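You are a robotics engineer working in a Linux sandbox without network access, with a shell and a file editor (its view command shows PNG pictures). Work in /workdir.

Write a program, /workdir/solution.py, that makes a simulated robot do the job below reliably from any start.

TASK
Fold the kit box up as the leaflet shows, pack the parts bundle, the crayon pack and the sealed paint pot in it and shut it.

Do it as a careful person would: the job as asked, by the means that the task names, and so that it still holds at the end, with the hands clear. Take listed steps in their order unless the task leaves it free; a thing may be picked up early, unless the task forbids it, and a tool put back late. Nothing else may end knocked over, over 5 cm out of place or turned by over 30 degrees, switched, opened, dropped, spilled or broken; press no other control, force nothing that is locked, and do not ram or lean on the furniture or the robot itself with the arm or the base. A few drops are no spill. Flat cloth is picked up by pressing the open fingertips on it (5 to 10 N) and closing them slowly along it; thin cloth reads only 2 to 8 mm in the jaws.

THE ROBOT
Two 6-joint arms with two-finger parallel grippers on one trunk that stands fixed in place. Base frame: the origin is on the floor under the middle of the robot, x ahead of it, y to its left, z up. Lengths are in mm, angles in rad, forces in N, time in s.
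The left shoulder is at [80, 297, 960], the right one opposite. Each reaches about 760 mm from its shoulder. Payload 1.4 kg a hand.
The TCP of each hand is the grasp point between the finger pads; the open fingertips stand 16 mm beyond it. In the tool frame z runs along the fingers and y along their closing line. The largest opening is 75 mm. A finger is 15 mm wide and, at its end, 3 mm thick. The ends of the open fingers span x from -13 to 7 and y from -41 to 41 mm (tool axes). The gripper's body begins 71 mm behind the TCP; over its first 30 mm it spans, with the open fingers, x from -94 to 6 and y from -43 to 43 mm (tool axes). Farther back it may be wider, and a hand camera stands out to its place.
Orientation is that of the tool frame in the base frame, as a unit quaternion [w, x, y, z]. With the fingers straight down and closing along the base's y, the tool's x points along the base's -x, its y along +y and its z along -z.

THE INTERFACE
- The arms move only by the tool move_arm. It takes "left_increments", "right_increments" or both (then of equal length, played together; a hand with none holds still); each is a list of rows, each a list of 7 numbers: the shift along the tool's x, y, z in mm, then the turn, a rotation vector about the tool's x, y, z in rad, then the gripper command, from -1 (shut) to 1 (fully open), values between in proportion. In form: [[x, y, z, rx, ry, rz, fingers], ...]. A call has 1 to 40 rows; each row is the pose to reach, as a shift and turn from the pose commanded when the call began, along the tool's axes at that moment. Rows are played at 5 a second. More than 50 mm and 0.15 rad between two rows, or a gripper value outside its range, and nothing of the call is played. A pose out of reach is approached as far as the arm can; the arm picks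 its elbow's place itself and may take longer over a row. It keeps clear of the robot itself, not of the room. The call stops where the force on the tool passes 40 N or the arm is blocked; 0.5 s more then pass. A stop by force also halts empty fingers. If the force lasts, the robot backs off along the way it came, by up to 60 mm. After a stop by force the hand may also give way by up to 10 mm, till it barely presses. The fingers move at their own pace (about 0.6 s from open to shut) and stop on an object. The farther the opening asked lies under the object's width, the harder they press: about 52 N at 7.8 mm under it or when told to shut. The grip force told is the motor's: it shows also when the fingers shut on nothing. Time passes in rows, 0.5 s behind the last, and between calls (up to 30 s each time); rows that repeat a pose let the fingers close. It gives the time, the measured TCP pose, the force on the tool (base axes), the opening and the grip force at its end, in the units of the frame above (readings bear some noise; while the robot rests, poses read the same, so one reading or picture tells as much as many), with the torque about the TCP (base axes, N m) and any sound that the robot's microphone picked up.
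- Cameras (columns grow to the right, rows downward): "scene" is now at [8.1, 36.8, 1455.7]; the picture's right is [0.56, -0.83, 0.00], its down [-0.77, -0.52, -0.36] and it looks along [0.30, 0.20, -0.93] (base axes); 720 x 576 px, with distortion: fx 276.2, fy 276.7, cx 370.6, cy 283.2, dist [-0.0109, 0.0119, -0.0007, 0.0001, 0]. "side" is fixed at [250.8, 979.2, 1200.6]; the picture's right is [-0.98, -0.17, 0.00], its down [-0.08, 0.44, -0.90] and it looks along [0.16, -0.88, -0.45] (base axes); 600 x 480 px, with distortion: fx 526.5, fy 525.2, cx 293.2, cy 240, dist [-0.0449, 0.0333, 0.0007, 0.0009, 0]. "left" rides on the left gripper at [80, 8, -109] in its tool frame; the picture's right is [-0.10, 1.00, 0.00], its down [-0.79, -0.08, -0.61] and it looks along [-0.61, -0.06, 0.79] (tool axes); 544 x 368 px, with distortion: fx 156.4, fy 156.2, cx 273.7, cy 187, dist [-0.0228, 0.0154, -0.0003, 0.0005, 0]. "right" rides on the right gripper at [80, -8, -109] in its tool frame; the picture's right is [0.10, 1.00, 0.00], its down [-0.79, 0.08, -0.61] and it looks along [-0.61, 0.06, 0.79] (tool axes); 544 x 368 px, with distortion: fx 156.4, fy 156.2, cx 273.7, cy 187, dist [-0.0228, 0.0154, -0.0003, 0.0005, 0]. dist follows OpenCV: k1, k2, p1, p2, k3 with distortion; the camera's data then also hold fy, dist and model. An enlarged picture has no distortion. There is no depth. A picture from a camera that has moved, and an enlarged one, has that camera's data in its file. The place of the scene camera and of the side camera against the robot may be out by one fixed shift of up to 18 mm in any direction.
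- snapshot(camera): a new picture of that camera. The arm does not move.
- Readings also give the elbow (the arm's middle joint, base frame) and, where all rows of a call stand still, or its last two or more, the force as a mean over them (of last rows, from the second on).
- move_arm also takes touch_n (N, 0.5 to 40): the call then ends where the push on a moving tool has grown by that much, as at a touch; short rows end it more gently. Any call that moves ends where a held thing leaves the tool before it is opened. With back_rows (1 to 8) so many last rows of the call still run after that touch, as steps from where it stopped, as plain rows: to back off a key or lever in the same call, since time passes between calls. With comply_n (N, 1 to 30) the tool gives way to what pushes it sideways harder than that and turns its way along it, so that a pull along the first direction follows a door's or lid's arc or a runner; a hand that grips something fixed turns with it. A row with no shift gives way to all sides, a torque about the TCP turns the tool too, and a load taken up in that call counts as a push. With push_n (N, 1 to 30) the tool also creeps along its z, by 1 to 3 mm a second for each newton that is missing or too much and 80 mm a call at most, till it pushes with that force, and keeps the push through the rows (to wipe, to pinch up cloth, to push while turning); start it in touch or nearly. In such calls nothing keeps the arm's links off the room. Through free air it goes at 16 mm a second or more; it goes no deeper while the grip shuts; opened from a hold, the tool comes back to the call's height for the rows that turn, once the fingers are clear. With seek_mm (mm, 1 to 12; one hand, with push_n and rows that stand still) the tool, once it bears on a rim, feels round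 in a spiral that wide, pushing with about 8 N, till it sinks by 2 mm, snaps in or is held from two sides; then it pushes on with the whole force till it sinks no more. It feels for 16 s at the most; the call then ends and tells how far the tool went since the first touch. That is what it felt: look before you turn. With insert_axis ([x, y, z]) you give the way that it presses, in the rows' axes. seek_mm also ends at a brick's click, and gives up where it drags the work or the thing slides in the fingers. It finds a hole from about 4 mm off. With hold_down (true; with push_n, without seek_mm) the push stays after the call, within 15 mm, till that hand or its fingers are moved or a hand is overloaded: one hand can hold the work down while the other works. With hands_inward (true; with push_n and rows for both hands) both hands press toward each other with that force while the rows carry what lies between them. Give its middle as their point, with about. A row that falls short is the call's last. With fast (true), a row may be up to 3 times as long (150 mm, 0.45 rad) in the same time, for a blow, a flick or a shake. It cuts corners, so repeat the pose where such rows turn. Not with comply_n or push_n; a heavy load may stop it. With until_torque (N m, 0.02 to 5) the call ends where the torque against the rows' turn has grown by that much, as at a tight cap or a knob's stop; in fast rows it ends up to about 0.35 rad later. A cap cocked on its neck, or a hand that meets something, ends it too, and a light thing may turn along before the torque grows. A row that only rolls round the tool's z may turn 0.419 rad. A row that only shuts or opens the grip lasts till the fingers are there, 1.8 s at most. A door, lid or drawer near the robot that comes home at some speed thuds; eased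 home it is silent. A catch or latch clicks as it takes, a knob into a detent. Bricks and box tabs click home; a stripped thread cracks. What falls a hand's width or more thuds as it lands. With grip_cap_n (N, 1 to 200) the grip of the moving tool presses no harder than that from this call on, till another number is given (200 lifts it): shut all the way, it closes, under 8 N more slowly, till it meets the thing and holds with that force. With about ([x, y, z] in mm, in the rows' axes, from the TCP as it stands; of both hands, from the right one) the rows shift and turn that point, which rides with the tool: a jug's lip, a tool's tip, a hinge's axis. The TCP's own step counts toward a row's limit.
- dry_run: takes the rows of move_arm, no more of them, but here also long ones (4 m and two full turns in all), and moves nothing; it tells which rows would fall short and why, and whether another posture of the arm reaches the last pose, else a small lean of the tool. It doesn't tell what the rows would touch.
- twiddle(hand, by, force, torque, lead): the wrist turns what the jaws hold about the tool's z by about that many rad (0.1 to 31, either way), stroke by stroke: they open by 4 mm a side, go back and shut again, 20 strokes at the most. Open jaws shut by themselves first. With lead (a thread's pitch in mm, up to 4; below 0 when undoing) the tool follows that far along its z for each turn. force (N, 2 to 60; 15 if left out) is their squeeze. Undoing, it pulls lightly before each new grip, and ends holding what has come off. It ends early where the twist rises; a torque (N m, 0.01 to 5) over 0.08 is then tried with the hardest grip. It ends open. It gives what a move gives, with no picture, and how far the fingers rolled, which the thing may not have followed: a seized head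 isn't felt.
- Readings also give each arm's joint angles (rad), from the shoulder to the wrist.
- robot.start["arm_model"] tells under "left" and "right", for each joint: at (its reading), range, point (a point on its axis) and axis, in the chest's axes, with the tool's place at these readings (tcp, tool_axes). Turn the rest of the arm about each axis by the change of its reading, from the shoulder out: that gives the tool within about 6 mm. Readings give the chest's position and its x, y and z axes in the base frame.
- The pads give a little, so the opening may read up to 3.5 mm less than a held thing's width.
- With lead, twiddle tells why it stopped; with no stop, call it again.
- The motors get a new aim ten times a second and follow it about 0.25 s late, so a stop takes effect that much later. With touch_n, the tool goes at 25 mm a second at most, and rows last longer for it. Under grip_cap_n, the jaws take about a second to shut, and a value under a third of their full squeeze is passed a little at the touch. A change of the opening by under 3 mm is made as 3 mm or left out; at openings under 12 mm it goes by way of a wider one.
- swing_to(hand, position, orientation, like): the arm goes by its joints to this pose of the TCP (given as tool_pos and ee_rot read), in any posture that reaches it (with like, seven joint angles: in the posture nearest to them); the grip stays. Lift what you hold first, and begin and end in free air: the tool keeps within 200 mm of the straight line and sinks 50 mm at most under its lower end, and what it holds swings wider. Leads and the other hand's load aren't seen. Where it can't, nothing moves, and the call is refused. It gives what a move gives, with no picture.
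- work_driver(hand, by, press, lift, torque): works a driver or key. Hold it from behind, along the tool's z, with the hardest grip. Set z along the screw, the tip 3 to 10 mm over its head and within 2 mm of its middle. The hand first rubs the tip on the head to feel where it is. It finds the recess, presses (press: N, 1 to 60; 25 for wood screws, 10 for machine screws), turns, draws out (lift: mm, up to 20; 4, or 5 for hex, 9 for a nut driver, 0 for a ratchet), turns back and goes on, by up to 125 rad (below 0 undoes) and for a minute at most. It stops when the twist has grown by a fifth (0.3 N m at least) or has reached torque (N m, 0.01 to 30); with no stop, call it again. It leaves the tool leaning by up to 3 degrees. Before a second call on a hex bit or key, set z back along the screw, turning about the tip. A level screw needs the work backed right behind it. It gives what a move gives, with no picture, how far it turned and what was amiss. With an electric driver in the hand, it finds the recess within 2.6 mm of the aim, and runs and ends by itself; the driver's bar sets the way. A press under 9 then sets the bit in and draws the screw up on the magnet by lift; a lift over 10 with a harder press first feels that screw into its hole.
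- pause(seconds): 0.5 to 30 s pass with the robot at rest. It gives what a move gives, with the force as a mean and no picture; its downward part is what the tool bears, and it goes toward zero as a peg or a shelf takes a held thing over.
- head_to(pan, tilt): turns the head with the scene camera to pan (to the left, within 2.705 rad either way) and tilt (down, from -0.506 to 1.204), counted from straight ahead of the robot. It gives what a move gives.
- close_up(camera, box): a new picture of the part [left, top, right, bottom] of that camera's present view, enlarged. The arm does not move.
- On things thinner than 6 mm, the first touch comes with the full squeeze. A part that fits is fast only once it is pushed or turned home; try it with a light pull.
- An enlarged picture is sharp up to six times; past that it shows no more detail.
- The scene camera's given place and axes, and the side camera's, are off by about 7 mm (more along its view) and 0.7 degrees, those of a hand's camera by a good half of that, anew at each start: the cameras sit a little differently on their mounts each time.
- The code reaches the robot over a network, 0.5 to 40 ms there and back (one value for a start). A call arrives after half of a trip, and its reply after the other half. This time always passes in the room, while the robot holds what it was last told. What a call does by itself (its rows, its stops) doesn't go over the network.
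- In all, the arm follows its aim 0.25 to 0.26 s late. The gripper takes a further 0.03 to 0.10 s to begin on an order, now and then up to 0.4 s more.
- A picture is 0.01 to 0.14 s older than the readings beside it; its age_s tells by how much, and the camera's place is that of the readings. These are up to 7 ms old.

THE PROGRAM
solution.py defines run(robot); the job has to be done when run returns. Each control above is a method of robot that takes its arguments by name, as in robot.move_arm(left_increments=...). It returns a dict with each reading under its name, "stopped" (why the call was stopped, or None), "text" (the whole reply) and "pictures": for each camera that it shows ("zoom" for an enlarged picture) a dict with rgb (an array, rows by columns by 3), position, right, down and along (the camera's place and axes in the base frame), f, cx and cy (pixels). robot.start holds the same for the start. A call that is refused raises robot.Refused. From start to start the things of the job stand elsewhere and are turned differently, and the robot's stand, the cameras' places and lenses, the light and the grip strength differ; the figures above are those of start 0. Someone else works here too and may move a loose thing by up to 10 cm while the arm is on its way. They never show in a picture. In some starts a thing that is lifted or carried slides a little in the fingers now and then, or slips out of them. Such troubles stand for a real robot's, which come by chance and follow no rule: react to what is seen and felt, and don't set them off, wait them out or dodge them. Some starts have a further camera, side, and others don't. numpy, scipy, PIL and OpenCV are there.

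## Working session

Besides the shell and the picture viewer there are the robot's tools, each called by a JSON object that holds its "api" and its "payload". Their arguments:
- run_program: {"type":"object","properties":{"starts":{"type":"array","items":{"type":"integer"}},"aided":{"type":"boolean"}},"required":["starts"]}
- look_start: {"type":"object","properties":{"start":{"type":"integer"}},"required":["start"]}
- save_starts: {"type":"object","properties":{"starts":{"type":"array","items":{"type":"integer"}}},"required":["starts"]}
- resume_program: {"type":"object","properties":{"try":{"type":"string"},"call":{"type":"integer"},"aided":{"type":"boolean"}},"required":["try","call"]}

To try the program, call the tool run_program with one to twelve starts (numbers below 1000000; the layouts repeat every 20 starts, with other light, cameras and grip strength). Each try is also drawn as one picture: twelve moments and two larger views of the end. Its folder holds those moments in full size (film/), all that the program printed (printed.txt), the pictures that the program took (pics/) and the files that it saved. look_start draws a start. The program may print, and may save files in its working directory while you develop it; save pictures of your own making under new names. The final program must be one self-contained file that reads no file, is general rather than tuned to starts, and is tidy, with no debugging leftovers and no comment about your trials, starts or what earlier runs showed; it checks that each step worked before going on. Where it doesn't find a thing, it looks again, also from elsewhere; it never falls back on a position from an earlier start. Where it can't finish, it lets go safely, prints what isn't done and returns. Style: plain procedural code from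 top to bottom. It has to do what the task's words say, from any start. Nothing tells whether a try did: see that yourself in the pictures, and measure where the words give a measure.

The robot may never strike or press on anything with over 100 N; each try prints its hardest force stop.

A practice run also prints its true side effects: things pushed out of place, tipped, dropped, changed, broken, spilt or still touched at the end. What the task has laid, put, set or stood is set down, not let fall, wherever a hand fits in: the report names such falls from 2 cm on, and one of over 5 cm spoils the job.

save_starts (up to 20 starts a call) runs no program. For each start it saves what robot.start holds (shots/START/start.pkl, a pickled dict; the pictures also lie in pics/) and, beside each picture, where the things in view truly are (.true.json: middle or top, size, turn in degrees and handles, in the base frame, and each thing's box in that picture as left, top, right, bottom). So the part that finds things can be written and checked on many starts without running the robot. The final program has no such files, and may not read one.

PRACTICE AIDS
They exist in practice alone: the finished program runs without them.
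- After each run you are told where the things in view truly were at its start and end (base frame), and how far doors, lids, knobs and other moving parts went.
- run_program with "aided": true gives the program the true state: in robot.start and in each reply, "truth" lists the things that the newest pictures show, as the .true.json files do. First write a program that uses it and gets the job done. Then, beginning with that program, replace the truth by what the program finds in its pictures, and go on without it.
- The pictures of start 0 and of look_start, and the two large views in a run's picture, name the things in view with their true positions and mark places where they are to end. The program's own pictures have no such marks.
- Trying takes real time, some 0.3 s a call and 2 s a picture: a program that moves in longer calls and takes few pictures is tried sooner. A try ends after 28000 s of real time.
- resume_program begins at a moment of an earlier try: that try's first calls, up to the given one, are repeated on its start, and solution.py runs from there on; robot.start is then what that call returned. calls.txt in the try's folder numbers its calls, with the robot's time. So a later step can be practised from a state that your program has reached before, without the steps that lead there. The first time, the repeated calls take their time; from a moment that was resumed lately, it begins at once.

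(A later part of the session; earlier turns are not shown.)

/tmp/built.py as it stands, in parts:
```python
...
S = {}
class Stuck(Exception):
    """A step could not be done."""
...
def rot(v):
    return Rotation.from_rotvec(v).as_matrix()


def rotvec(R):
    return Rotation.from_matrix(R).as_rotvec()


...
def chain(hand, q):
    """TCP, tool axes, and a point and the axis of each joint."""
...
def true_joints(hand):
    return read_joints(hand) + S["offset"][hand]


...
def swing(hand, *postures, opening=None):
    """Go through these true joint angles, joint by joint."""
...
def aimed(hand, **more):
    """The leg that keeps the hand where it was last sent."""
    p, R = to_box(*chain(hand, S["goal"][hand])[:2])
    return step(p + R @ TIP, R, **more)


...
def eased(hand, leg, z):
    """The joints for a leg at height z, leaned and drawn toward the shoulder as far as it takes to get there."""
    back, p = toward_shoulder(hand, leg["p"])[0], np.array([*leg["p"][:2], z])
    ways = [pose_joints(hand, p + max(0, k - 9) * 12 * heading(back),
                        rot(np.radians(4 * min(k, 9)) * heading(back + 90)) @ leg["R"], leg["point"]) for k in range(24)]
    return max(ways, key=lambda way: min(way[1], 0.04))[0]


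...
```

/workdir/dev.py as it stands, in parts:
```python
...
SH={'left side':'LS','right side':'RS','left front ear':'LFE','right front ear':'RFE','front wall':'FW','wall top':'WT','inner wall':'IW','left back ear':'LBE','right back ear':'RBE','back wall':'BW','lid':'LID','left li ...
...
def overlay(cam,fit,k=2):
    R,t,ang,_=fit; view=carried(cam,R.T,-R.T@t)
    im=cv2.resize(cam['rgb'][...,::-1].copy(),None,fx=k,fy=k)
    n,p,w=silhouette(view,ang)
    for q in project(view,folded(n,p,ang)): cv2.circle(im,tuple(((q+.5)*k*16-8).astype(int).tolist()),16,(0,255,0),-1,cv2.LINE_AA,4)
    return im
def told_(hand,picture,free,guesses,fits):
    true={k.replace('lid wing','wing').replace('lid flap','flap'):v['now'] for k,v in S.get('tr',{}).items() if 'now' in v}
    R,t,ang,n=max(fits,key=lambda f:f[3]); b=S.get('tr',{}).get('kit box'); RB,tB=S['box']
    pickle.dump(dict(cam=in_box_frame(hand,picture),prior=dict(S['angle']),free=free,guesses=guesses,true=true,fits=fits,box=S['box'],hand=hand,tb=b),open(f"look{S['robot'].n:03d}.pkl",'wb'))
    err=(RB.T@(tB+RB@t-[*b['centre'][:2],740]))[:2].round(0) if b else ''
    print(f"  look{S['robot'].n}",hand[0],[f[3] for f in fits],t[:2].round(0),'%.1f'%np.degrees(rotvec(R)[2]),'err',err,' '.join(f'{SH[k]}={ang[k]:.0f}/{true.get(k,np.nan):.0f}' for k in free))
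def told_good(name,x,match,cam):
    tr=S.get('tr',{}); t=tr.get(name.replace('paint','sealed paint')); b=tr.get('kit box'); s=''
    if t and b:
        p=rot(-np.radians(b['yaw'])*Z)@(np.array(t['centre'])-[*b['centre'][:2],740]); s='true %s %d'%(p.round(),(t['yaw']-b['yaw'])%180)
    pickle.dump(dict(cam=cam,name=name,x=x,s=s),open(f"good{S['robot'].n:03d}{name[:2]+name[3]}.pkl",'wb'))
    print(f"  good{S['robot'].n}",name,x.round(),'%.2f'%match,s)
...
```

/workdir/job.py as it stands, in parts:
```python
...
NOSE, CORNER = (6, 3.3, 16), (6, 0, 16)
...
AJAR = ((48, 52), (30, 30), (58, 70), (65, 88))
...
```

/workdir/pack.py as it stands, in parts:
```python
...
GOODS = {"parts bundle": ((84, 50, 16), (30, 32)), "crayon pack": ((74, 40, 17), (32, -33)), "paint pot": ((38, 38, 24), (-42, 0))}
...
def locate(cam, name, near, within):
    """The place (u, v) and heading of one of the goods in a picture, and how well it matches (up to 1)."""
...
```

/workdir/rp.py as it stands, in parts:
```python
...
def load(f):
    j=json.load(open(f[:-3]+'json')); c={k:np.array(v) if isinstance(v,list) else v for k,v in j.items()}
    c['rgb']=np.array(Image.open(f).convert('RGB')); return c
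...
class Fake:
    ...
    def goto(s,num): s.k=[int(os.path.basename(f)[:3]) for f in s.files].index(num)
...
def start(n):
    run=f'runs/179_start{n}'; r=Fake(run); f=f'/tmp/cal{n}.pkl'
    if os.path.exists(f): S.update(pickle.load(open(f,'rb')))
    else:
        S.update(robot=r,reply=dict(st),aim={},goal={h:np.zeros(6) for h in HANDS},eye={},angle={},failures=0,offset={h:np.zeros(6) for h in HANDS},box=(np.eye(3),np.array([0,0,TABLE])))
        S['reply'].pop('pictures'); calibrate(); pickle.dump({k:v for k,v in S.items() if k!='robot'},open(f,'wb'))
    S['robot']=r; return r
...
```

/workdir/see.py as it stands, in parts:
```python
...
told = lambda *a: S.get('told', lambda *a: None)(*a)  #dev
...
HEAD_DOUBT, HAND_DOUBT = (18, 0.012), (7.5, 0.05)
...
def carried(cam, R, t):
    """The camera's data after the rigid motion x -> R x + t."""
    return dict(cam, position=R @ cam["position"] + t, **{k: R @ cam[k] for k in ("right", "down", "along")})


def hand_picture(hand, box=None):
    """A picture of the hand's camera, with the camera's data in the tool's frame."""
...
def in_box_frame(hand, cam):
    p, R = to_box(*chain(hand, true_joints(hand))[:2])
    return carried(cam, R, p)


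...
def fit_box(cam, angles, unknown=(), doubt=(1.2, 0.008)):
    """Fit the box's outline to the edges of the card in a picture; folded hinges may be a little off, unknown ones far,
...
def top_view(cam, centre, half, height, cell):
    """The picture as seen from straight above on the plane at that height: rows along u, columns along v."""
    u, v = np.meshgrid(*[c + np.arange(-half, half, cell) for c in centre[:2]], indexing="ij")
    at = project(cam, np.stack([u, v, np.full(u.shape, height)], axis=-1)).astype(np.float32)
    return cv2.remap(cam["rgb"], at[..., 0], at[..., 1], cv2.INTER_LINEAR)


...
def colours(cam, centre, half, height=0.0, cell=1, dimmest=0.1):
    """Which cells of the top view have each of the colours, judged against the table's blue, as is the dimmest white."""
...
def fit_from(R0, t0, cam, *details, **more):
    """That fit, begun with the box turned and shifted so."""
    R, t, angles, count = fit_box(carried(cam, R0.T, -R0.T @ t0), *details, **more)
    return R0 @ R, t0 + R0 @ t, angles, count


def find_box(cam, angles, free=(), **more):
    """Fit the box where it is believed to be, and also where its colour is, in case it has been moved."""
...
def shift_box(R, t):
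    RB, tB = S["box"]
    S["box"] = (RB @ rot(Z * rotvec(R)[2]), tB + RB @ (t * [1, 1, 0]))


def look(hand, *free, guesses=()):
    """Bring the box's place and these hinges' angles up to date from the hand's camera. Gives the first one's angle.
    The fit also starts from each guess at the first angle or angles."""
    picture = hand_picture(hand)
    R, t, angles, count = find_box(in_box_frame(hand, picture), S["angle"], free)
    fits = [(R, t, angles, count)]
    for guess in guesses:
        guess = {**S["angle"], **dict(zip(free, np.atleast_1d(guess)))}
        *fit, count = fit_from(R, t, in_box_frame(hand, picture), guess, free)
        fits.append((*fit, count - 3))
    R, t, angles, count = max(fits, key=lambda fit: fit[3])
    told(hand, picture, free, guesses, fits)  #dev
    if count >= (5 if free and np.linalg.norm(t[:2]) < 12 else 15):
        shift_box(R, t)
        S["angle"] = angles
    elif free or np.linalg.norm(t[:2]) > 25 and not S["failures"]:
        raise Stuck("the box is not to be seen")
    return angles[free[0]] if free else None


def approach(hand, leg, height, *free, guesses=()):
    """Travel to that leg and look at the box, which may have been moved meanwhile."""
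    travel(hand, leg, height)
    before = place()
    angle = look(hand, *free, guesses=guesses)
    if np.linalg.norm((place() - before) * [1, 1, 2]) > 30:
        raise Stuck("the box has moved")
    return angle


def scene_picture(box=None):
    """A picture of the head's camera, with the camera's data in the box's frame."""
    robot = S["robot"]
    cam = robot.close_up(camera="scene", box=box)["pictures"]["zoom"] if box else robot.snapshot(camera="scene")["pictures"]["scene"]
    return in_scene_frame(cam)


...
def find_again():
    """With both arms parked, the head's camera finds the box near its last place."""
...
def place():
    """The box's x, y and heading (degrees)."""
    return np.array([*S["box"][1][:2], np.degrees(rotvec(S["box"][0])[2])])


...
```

View /workdir/pics/a.png

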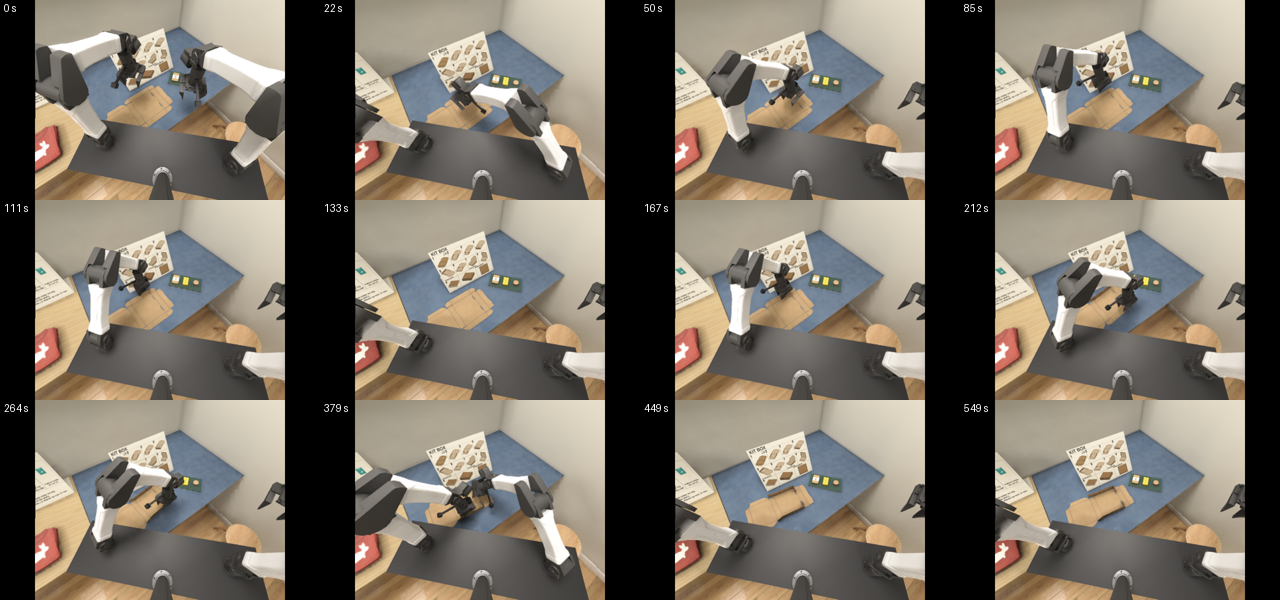

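```bash
cd /workdir; cat > rq.py <<'E'
from rp import *
np.set_printoptions(precision=1,suppress=True,linewidth=170)
tiles=[]
def T(hand,picture,free,guesses,fits):
    R,t,ang,n=max(fits,key=lambda f:f[3]); cam=in_box_frame(hand,picture)
    print('  look',S['robot'].files[S['robot'].k-1][-14:],[f[3] for f in fits],t.round(0),np.degrees(rotvec(R)).round(1),{SH[k]:round(v) for k,v in ang.items()})
    wide=fit_from(R,t,cam,ang,free,doubt=HAND_DOUBT); print('      wide',wide[3],wide[1].round(),np.degrees(rotvec(wide[0])).round(1),{SH[k]:round(v) for k,v in wide[2].items()})
    tiles.append(overlay(cam,(R,t,ang,n),1))
def L(num,*free,guesses=(),hand='left'):
    S['robot'].goto(num); S['told']=T
    try: look(hand,*free,guesses=guesses)
    except Stuck as e: print('   STUCK',e)
def F(num):
    S['robot'].goto(num); find_again(); print(place())
def save(name):
    W=3; M=np.zeros((368*((len(tiles)+W-1)//W),544*W,3),np.uint8)
    for i,t in enumerate(tiles): M[368*(i//W):368*(i//W+1),544*(i%W):544*(i%W+1)]=t
    cv2.imwrite(f'pics/{name}.png',M)
E
cat > q1.py <<'E'
from rq import *
r=start(205); S['angle']={'right side':85,'left side':85}; F(151); S['angle']={'right side':85}
L(116,'left side',guesses=(8,50)); S['angle']['left side']=60; L(136,'left side',guesses=(15,45)); S['angle']['left side']=85; L(142,'left side',guesses=(20,55))
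S['failures']=1; F(151); L(155,'left side',guesses=(8,50)); F(164); L(168,'left side',guesses=(8,50))
r=start(211); S['angle']={'right side':85,'left side':85,'left front ear':84}; F(142); S['angle']={'right side':85,'left side':85}
L(118,'left side'); L(122); S['angle']['left front ear']=84; L(133,'left front ear',guesses=(25,)); F(142); L(146); L(154,'left front ear',guesses=(25,))
save('a')
E
cat > q2.py <<'E'
from rq import *
r=start(201); S['angle']={"front wall": 89, "wall top": 90, "inner wall": 89, "left front ear": 90, "right front ear": 90,"left side": 89, "right side": 89,'left back ear':92,'right back ear':92,'back wall':48,'lid':26,'left wing':90,'right wing':90,'flap':60}
F(521); L(526,'lid','back wall'); S['angle'].update({"back wall": 88, "lid": 93, "flap": 85}); L(556,'lid','back wall',guesses=AJAR); S['failures']=1; F(564); L(568,'lid','back wall',guesses=AJAR)
save('b')
for n,num in ((209,246),(209,272),(200,242)):
  r=start(n); S['angle']={'right side':87,'left side':85,'left front ear':84,'right front ear':84,'front wall':48}; F(num); r.goto(num); cam=scene_picture()
  for fw in (0,25,48,70):
    f=fit_box(cam,{**S['angle'],'front wall':fw},('front wall',),doubt=(4,0.008)); print(n,fw,f[3],f[1].round(),round(f[2]['front wall']))
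E
python3 q1.py > /tmp/q1.txt 2>&1 & python3 q2.py > /tmp/q2.txt 2>&1; wait; cat /tmp/q1.txt /tmp/q2.txt; python3 - <<'E'
from PIL import Image
a=Image.open('/workdir/pics/a.png'); b=Image.open('/workdir/pics/b.png'); M=Image.new('RGB',(a.width,a.height+b.height)); M.paste(a,(0,0)); M.paste(b,(0,a.height)); M.save('/workdir/pics/c.png')
E
```

```text
  again [ 96.8 -13.6  -0.8] 111 25.263284493682253
[391.  186.7  51.1]
  look s/116_left.png [51, 49, 37] [ 0. -0.  0.] [-0.1 -0.   0.4] {'RS': 85, 'LS': 0}
      wide 52 [0. 0. 0.] [-0.3  0.1  0.4] {'RS': 85, 'LS': -1}
  look s/136_left.png [37, 16, 34] [ 0. -1.  0.] [-0.1 -0.1 -0.3] {'RS': 85, 'LS': 61}
      wide 42 [-0. -0.  1.] [-0.1 -0.1 -0.4] {'RS': 85, 'LS': 62}
  look s/142_left.png [6, -4, 16] [ 3. -1. -0.] [ 0.  -0.  -0.5] {'RS': 84, 'LS': 78}
      wide 23 [-4.  4.  3.] [-0.3 -0.7  0.2] {'RS': 84, 'LS': 90}
  again [-3.9  2.9 -0.8] 113 0.39097641644231473
[391.1 186.7  51.1]
  look s/155_left.png [1, -4, -3] [ 0. -5.  0.] [-0.   0.   0.7] {'RS': 84, 'LS': 86}
      wide 2 [ 0. -4. -1.] [-0.7  0.6  0.6] {'RS': 84, 'LS': 85}
   STUCK the box is not to be seen
  again [ 0.  0. -1.] 109 -0.015427010881847605
[391.1 186.8  51.1]
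  look s/168_left.png [3, -5, -4] [ 1. -7. -0.] [0.2 0.1 1.5] {'RS': 84, 'LS': 81}
      wide 8 [ 1. -7.  1.] [0.6 0.1 1.2] {'RS': 84, 'LS': 84}
   STUCK the box is not to be seen
  again [ 44.7 -42.5   0.2] 70 6.691984689462592
[390.6 212.2  47. ]
  look s/118_left.png [16] [-4. -5.  0.] [-0.  -0.1  0.4] {'RS': 85, 'LS': 88}
      wide 22 [-4.  1.  3.] [-0.7 -0.4  0.4] {'RS': 85, 'LS': 88}
  look s/122_left.png [31] [4. 1. 0.] [-0.1 -0.1  0.3] {'RS': 85, 'LS': 87}
      wide 39 [ 4.  5. -1.] [-1.9  0.3 -0.2] {'RS': 86, 'LS': 87}
  look s/133_left.png [1, -2] [-9.  1.  0.] [-0.  -0.   2.5] {'RS': 85, 'LS': 87, 'LFE': 84}
      wide 16 [-8.  5.  4.] [-0.8 -0.9  0.4] {'RS': 85, 'LS': 86, 'LFE': 83}
   STUCK the box is not to be seen
  again [-0.4  3.6  0.2] 70 -0.6662859717119237
[390.5 212.1  47. ]
  look s/146_left.png [26] [-10.  -3.   1.] [-0.1 -0.1 -0.4] {'RS': 84, 'LS': 86, 'LFE': 84}
      wide 28 [-9.  2.  2.] [-2.  -0.   0.1] {'RS': 84, 'LS': 85, 'LFE': 84}
  look s/154_left.png [-2, -4] [-8.  2.  0.] [-0.  -0.   4.4] {'RS': 84, 'LS': 85, 'LFE': 84}
      wide 18 [-6.  5.  6.] [-0.9 -1.3  1.2] {'RS': 84, 'LS': 85, 'LFE': 83}
   STUCK the box is not to be seen
  again [ 39.  -87.   -0.1] 62 -4.937899644820234
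[422.4 135.7  32. ]
  look s/526_left.png [152] [ 4. -4. -1.] [-0.   0.1  0.3] {'FW': 89, 'WT': 90, 'IW': 89, 'LFE': 90, 'RFE': 90, 'LS': 89, 'RS': 91, 'LBE': 92, 'RBE': 92, 'BW': 23, 'LID': 27, 'LW': 90, 'RW': 90, 'FL': 60}
      wide 159 [ 4. -4. -1.] [0.  0.2 0.2] {'FW': 88, 'WT': 90, 'IW': 89, 'LFE': 90, 'RFE': 90, 'LS': 88, 'RS': 91, 'LBE': 92, 'RBE': 92, 'BW': 18, 'LID': 31, 'LW': 90, 'RW': 90, 'FL': 60}
  look s/556_left.png [66, 93, 53, 95, 68] [  1. -31.  -0.] [-0.1  0.1 -3.6] {'FW': 89, 'WT': 90, 'IW': 89, 'LFE': 90, 'RFE': 90, 'LS': 89, 'RS': 91, 'LBE': 92, 'RBE': 92, 'BW': 79, 'LID': 45, 'LW': 90, 'RW': 90, 'FL': 85}
      wide 101 [  1. -31.  -0.] [-0.4  0.4 -3.7] {'FW': 88, 'WT': 90, 'IW': 89, 'LFE': 90, 'RFE': 90, 'LS': 89, 'RS': 91, 'LBE': 92, 'RBE': 92, 'BW': 79, 'LID': 45, 'LW': 90, 'RW': 90, 'FL': 85}
  again [-2.1  4.3 -0.7] 77 -0.07072430651681193
[440.9 111.   28.6]
  look s/568_left.png [97, 95, 45, 95, 92] [ 2. -4.  0.] [0.  0.1 0.2] {'FW': 88, 'WT': 90, 'IW': 89, 'LFE': 90, 'RFE': 90, 'LS': 89, 'RS': 91, 'LBE': 92, 'RBE': 92, 'BW': 80, 'LID': 51, 'LW': 90, 'RW': 90, 'FL': 85}
      wide 97 [ 2. -4. -1.] [-0.   0.4  0.2] {'FW': 88, 'WT': 90, 'IW': 89, 'LFE': 90, 'RFE': 90, 'LS': 89, 'RS': 91, 'LBE': 92, 'RBE': 92, 'BW': 79, 'LID': 52, 'LW': 90, 'RW': 90, 'FL': 85}
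  again [ 34.2 -28.2   0. ] 92 -9.674311409514585
[394.3 173.1  36.4]
209 0 148 [ 0. -0.  0.] 2
209 25 150 [ 0.  0. -0.] 3
209 48 104 [-0. -0.  0.] 36
209 70 89 [ 0.  0. -0.] 70
  again [ 33.5 -30.   -0.1] 92 -9.978275994969795
[395.2 171.3  36.1]
209 0 150 [-0. -0.  0.] 2
209 25 151 [ 0.  0. -0.] 3
209 48 105 [-0. -0.  0.] 36
209 70 91 [ 0.  0. -0.] 70
  again [-24.1  -4.4  -0.2] 48 21.359567352719107
[350.4 237.6  43.9]
200 0 21 [12. -3. -1.] -17
200 25 8 [ 9. 11. -0.] 24
200 48 79 [-1. -6.  1.] 55
200 70 80 [-1. -6.  1.] 56
```

View /workdir/pics/c.png

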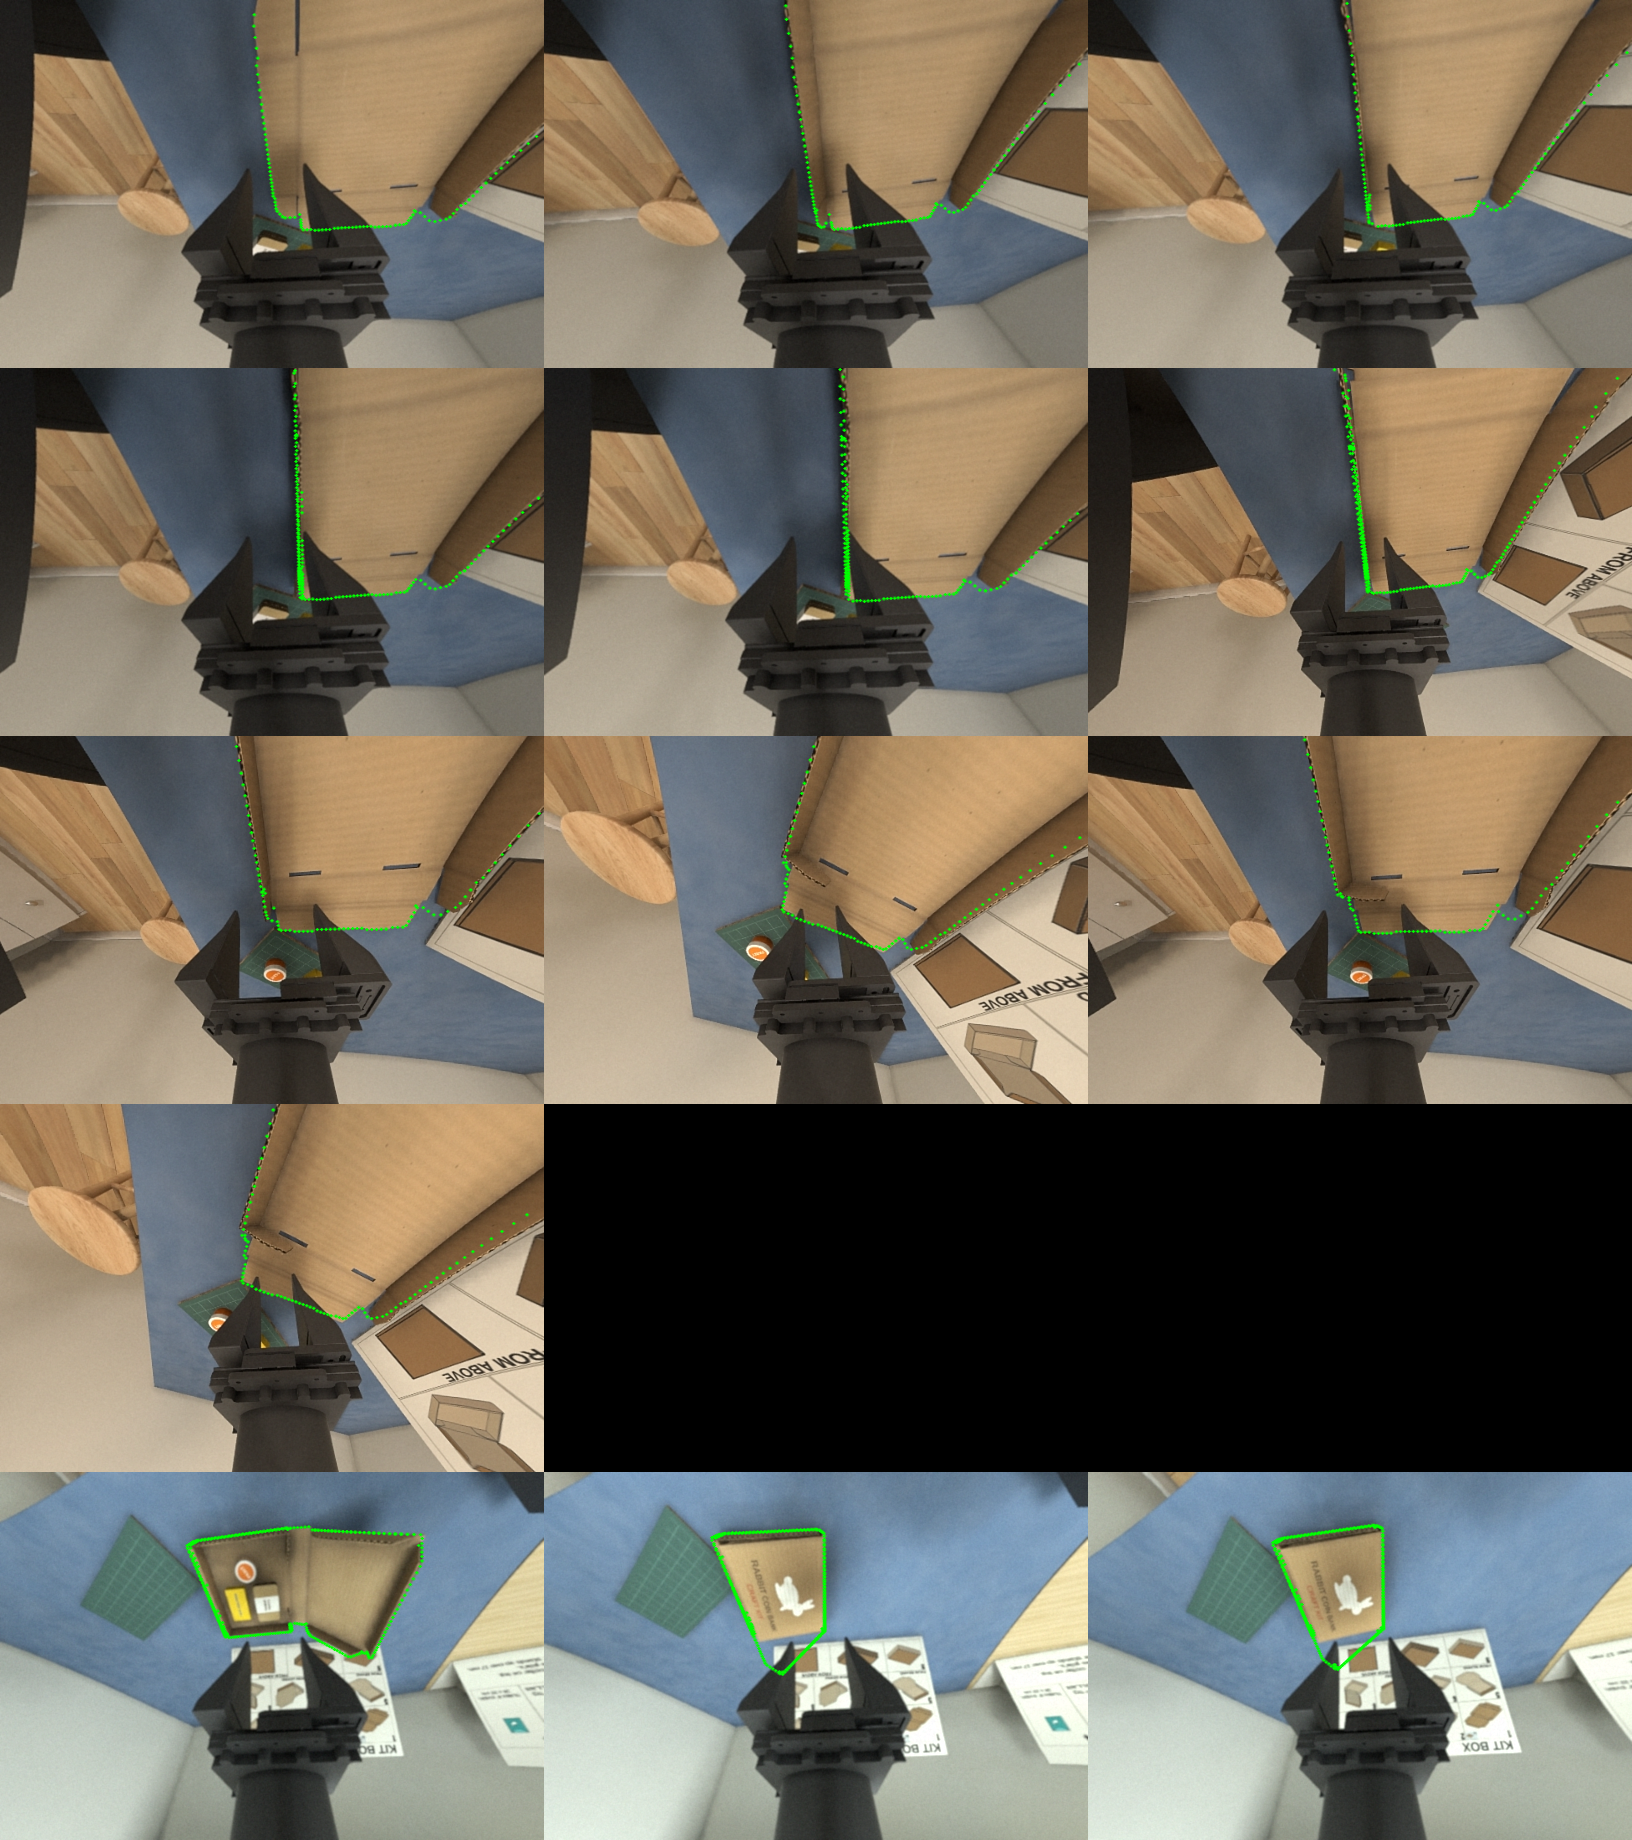

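```bash
cd /workdir; python3 - <<'E'
import re
def sub(f,a,b):
    s=open(f).read(); assert s.count(a)==1,(f,a,s.count(a)); open(f,'w').write(s.replace(a,b))
s=open('see.py').read(); a=s.index('def look(hand'); b=s.index('def approach(')
open('see.py','w').write(s[:a]+'''def best_fit(cam, free, guesses, **more):
    """The best of the fits that start from what is believed, and from each guess at the first free angle or angles."""
    fits = [find_box(cam, S["angle"], free, **more)]
    for guess in guesses:
        guess = {**S["angle"], **dict(zip(free, np.atleast_1d(guess)))}
        *fit, count = fit_from(*max(fits, key=lambda fit: fit[3])[:2], cam, guess, free, **more)
        fits.append((*fit, count - 3))
    told(cam, free, guesses, fits)  #dev
    return max(fits, key=lambda fit: fit[3])


def look(hand, *free, guesses=()):
    """Bring the box's place and these hinges' angles up to date from the hand's camera. Gives the first one's angle.
    Where little of the outline is made out, the hand looks again from higher up and nearer the middle."""
    glance = lambda: best_fit(in_box_frame(hand, hand_picture(hand)), free, guesses)
    R, t, angles, count = fit = glance()
    if count < 15 + 5 * bool(free) and (free or S["failures"] or np.linalg.norm(t[:2]) > 25):
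        leg, below = aimed(hand), S["goal"][hand]
        above = [eased(hand, dict(leg, p=leg["p"] - np.clip(leg["p"][0], -k, k) * X), leg["p"][2] + z) for k, z in ((0, 45), (45, 75))]
        swing(hand, *above, *above[1:] * 2)
        R, t, angles, count = max(fit, glance(), key=lambda fit: fit[3])
        swing(hand, above[0], below, below)
    if count >= (0 if free and np.linalg.norm(t[:2]) < 12 else 15):
        shift_box(R, t)
        S["angle"] = angles
    elif free or np.linalg.norm(t[:2]) > 25 and not S["failures"]:
        raise Stuck("the box is not to be seen")
    return angles[free[0]] if free else None


'''+s[b:])
s=open('dev.py').read(); a=s.index('def told_(hand'); b=s.index('def told_good')
open('dev.py','w').write(s[:a]+'''def told_(cam,free,guesses,fits):
    true={k.replace('lid wing','wing').replace('lid flap','flap'):v['now'] for k,v in S.get('tr',{}).items() if 'now' in v}
    R,t,ang,n=max(fits,key=lambda f:f[3])
    print(f"  look{S['robot'].n}",[f[3] for f in fits],t[:2].round(0),'%.1f'%np.degrees(rotvec(R)[2]),' '.join(f'{SH[k]}={ang[k]:.0f}/{true.get(k,np.nan):.0f}' for k in free))
'''+s[b:])
E
cat > q3.py <<'E'
from pack import *
import sys
fs=sorted(glob.glob('runs/1[5-7]*/look*.pkl')); rows=[]
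for f in fs:
    d=pickle.load(open(f,'rb')); n=max(x[3] for x in d['fits']); rows.append((n,d['free'],d['hand'],f,d['guesses'],d['true'],d['prior']))
import collections
c=collections.defaultdict(list)
for n,free,h,*_ in rows: c[(h,free[:1])].append(n)
for k,v in c.items(): print(k,len(v),np.percentile(v,[0,5,25,50]).round(), 'low %d'%sum(x<20 for x in v))
lid=[r for r in rows if r[1][:1]==('lid',) and r[4]==AJAR]
print(len(lid))
for r in lid: print(r[3],r[0],{k:r[5].get(k) for k in('back wall','lid','flap')})
E
python3 q3.py; grep -n "told\|look(" mock.py | head
```

```text
('left', ()) 414 [-24.   5.  33.  49.] low 66
('left', ('left front ear',)) 34 [17. 22. 35. 46.] low 1
('left', ('right front ear',)) 32 [37. 46. 57. 62.] low 0
('left', ('left back ear',)) 20 [51. 53. 66. 75.] low 0
('left', ('right back ear',)) 20 [55. 57. 68. 72.] low 0
('left', ('back wall',)) 22 [ 91.  96. 148. 158.] low 0
('left', ('lid',)) 105 [  4.  45.  85. 122.] low 3
('right', ()) 86 [-28. -22. -12.  18.] low 44
('left', ('right side',)) 148 [20. 27. 70. 86.] low 0
('left', ('left side',)) 113 [ 8. 17. 52. 67.] low 9
('left', ('right wing',)) 21 [ 75.  76.  95. 115.] low 0
('left', ('left wing',)) 20 [ 76.  95. 107. 119.] low 0
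('left', ('flap',)) 19 [108. 114. 128. 145.] low 0
13
runs/165_start116/look424.pkl 129 {'back wall': 86.2, 'lid': 96.2, 'flap': 82.9}
runs/168_start118/look670.pkl 136 {'back wall': 86.2, 'lid': 96.2, 'flap': 82.9}
runs/168_start119/look502.pkl 138 {'back wall': 86.2, 'lid': 96.2, 'flap': 82.9}
runs/175_start122/look500.pkl 136 {'back wall': 86.4, 'lid': 96.0, 'flap': 83.2}
runs/175_start123/look488.pkl 133 {'back wall': 87.0, 'lid': 95.4, 'flap': 84.0}
runs/175_start126/look430.pkl 122 {'back wall': 86.4, 'lid': 96.1, 'flap': 82.7}
runs/175_start127/look480.pkl 120 {'back wall': 86.6, 'lid': 95.9, 'flap': 83.4}
runs/175_start128/look457.pkl 134 {'back wall': 86.2, 'lid': 96.2, 'flap': 82.9}
runs/175_start129/look500.pkl 94 {'back wall': 89.1, 'lid': 93.3, 'flap': 86.7}
runs/175_start130/look517.pkl 133 {'back wall': 86.2, 'lid': 96.2, 'flap': 82.9}
runs/175_start132/look470.pkl 136 {'back wall': 86.2, 'lid': 96.2, 'flap': 82.9}
runs/175_start134/look513.pkl 138 {'back wall': 86.2, 'lid': 96.2, 'flap': 82.9}
runs/175_start135/look600.pkl 112 {'back wall': 86.0, 'lid': 92.8, 'flap': 85.8}
16:def flook(hand,*free,guesses=()): return S['angle'].get(free[0],0) if free else None
```

```bash
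cd /workdir; cat > q2.py <<'E'
from rq import *
def T(cam,free,guesses,fits):
    print('  ',[(f[3],round(f[2]['back wall']+f[2]['lid']),f[1][:2].round().tolist()) for f in fits]); tiles.append(overlay(cam,max(fits,key=lambda f:f[3]),1))
def B(num,g):
    S['robot'].goto(num); S['told']=T; R,t,a,n=best_fit(in_box_frame('left',hand_picture('left')),('lid','back wall'),g); return R,t,a
base={"front wall": 89, "wall top": 90, "inner wall": 89, "left front ear": 90, "right front ear": 90,"left side": 89, "right side": 89,'left back ear':92,'right back ear':92,'back wall':48,'lid':26,'left wing':90,'right wing':90,'flap':60}
G=AJAR+((93,88),)
r=start(201); S['angle']=dict(base); F(521); R,t,a=B(526,()); shift_box(R,t)
S['angle'].update({"back wall": 88, "lid": 93, "flap": 85}); B(526,G); R,t,a=B(556,G); shift_box(R,t); S['angle']=a; F(564); B(568,G)
for f in ('runs/175_start129/look500.pkl','runs/175_start135/look600.pkl'):
    d=pickle.load(open(f,'rb')); S['angle']=d['prior']; best_fit(d['cam'],d['free'],G)
save('b')
E
python3 q2.py; python3 - <<'E'
from PIL import Image
import glob
ims=[Image.open('/workdir/runs/179_start201/pics/568_left.png').crop((140,30,320,190)).resize((540,480),Image.LANCZOS)]
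for s in (204,216):
    f=sorted(glob.glob(f'/workdir/runs/179_start{s}/pics/*left.png'))[-1]; ims.append(Image.open(f).crop((140,30,320,190)).resize((540,480),Image.LANCZOS))
b=Image.open('/workdir/pics/b.png'); M=Image.new('RGB',(1632,480+b.height)); M.paste(b,(0,480))
for i,m in enumerate(ims): M.paste(m,(544*i,0))
M.save('/workdir/pics/c.png')
E
```

```text
  again [ 39.  -87.   -0.1] 62 -4.937899644820234
[422.4 135.7  32. ]
   [(152, 50, [4.0, -4.0])]
   [(80, 176, [0.0, -0.0]), (68, 98, [0.0, -0.0]), (124, 41, [-0.0, 2.0]), (44, 136, [-0.0, 1.0]), (81, 177, [-0.0, 0.0]), (79, 176, [-0.0, 0.0])]
   [(67, 169, [1.0, -21.0]), (93, 97, [1.0, -32.0]), (53, 54, [1.0, -32.0]), (96, 124, [1.0, -32.0]), (73, 156, [1.0, -21.0]), (129, 169, [1.0, -31.0])]
  again [-2.   4.8 -0.2] 108 0.0684900635287289
[440.8 111.5  28.9]
   [(130, 170, [2.0, -4.0]), (97, 103, [2.0, -5.0]), (48, 69, [2.0, -4.0]), (94, 131, [2.0, -4.0]), (92, 157, [2.0, -4.0]), (127, 170, [2.0, -4.0])]
   [(69, 51, [2.0, -1.0]), (58, 141, [2.0, -1.0]), (72, 70, [2.0, -1.0]), (87, 117, [2.0, -1.0]), (96, 174, [2.0, 5.0]), (115, 175, [2.0, -1.0])]
   [(112, 178, [2.0, -9.0]), (64, 95, [2.0, -9.0]), (42, 62, [2.0, -9.0]), (67, 125, [2.0, -9.0]), (56, 165, [1.0, 1.0]), (109, 178, [2.0, -9.0])]
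```

View /workdir/pics/c.png

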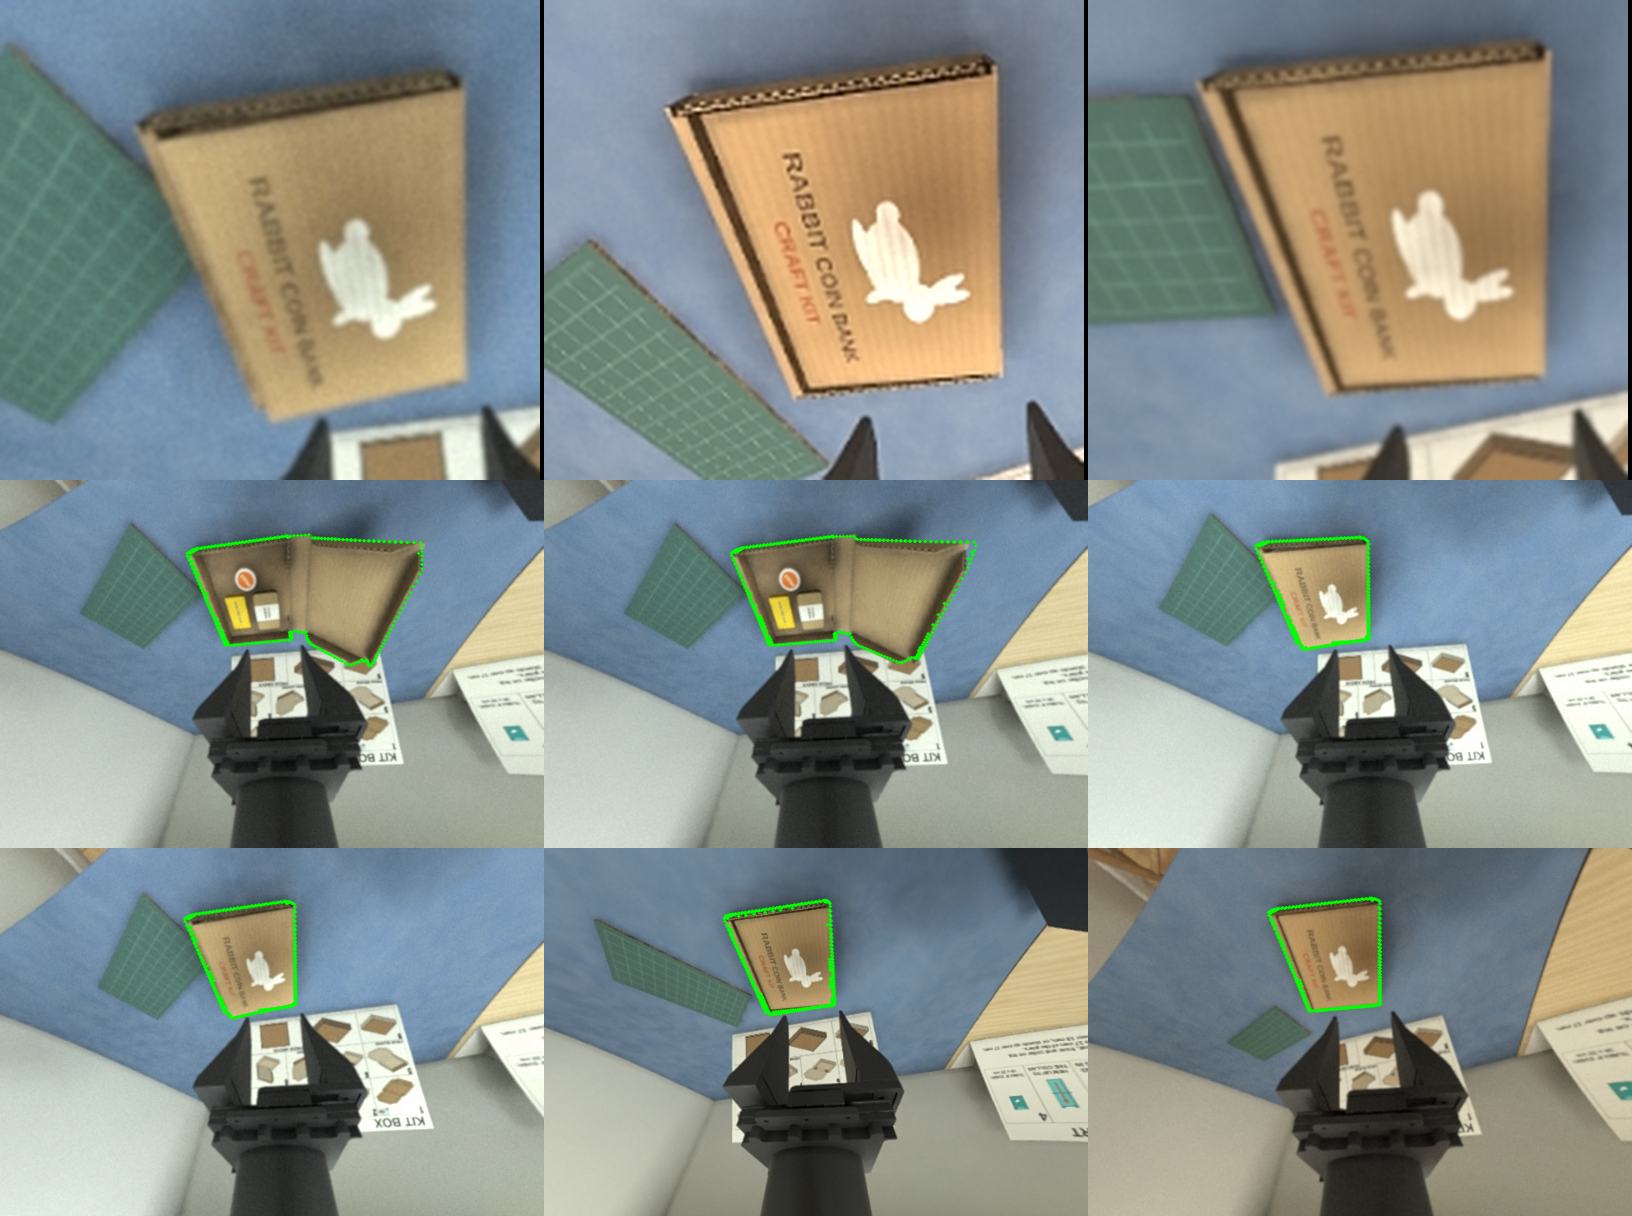

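```bash
cd /workdir; cat > q4.py <<'E'
from rq import *
import sys
out=[]
for n,num,h,name in ((211,531,'left','parts bundle'),(200,508,'left','parts bundle'),(201,509,'right','parts bundle'),(211,492,'right','crayon pack'),(201,487,'right','crayon pack'),(200,543,'right','paint pot'),(201,465,'right','paint pot')):
    r=start(n); r.goto(num); pic_=hand_picture(h)
    p,R=chain(h,true_joints(h))[:2]; c=p+R@CORNER
    cam_h=np.degrees(np.arctan2(R[1,0],R[0,0])); tilt=np.degrees(np.arccos(-R[2,2]))
    B=rot(np.radians(cam_h-180)*Z); S['box']=(B,c-54*Z)
    cam=in_box_frame(h,pic_); ahead=(14 if name=='paint pot' else 24)-0.4*tilt; mid=np.array([ahead,0,0]); L_,W_,H_=GOODS[name][0]
    low=carried(cam,np.eye(3),-50*Z); x,m=locate(low,name,mid,30); print(n,name,h,'tilt %.0f'%tilt,(x[:2]-mid[:2]).round(),x[2],'%.2f'%m)
    im=cv2.resize(top_view(cam,mid,70,55+H_,0.5),None,fx=1,fy=1).copy(); cv2.rectangle(im,(140-W_,140-L_),(140+W_,140+L_),(255,0,0),1); out.append(im)
Image.fromarray(np.hstack(out)).save('pics/a.png')
E
python3 q4.py
```

```text
211 parts bundle left tilt 34 [-25.   2.] 177.0 0.64
200 parts bundle left tilt 37 [-25.   2.] 0.0 0.55
201 parts bundle right tilt 28 [-2.  1.] 0.0 0.64
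211 crayon pack right tilt 16 [-2.  0.] 0.0 0.73
201 crayon pack right tilt 25 [-13.   1.] 177.0 0.18
200 paint pot right tilt 25 [-3. -2.] 0.0 0.27
201 paint pot right tilt 16 [-1.  0.] 0.0 0.33
```

View /workdir/pics/a.png

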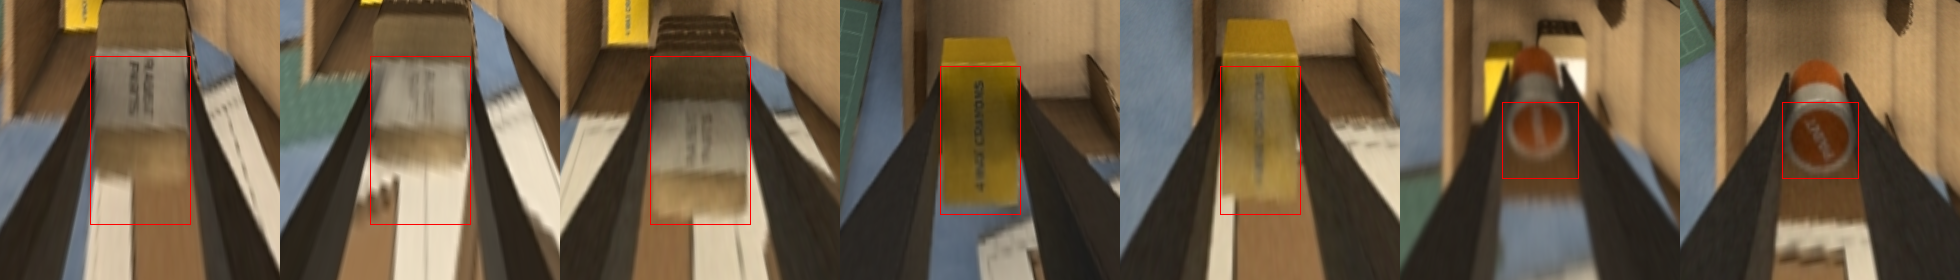

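```bash
cd /workdir; cat > q5.py <<'E'
from rq import *
out=[]
for n,num,h,name in ((211,523,'left','parts bundle'),(200,502,'left','parts bundle'),(201,501,'right','parts bundle'),(211,484,'right','crayon pack'),(201,479,'right','crayon pack'),(200,536,'right','paint pot')):
    r=start(n); r.goto(num); pic_=hand_picture(h)
    p,R=chain(h,true_joints(h))[:2]; c=p+R@CORNER
    cam_h=np.degrees(np.arctan2(R[1,0],R[0,0])); tilt=np.degrees(np.arccos(-R[2,2]))
    B=rot(np.radians(cam_h-180)*Z); S['box']=(B,np.array([*c[:2],S['box'][1][2]]))
    cam=in_box_frame(h,pic_); ahead=(14 if name=='paint pot' else 24)-0.4*tilt; mid=np.array([ahead,0,0]); L_,W_,H_=GOODS[name][0]
    x,m=locate(cam,name,mid,125); print(n,name,h,'tilt %.0f z %.0f'%(tilt,c[2]-740),(x[:2]-mid[:2]).round(),x[2],'%.2f'%m, cam['position'].round())
    im=top_view(cam,mid,80,5+H_,0.5).copy(); d=(2*(x[:2]-mid[:2])).astype(int); cv2.rectangle(im,(160+d[1]-W_,160+d[0]-L_),(160+d[1]+W_,160+d[0]+L_),(255,0,0),1)
    s=colours(cam,mid,80,5+H_,0.5,dimmest=-0.5); out.append(np.vstack([im,np.uint8(255*np.dstack([s['white'],s['white']|s['card'],s['white']|s['yellow']]))]))
Image.fromarray(np.hstack(out)).save('pics/a.png')
E
python3 q5.py
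```

```text
211 parts bundle left tilt 31 z 58 [15.  0.] 0.0 0.69 [-136.    7.  130.]
200 parts bundle left tilt 28 z 62 [12. -1.] 9.0 0.73 [-127.    8.  135.]
201 parts bundle right tilt 31 z 52 [-3. -1.] 0.0 0.81 [-124.   -8.  120.]
211 crayon pack right tilt 19 z 57 [-3.  4.] 0.0 0.90 [-110.   -8.  156.]
201 crayon pack right tilt 25 z 58 [-7.  2.] 0.0 0.87 [-117.   -6.  138.]
200 paint pot right tilt 28 z 62 [-11. -10.] 0.0 0.66 [-122.   -9.  138.]
```

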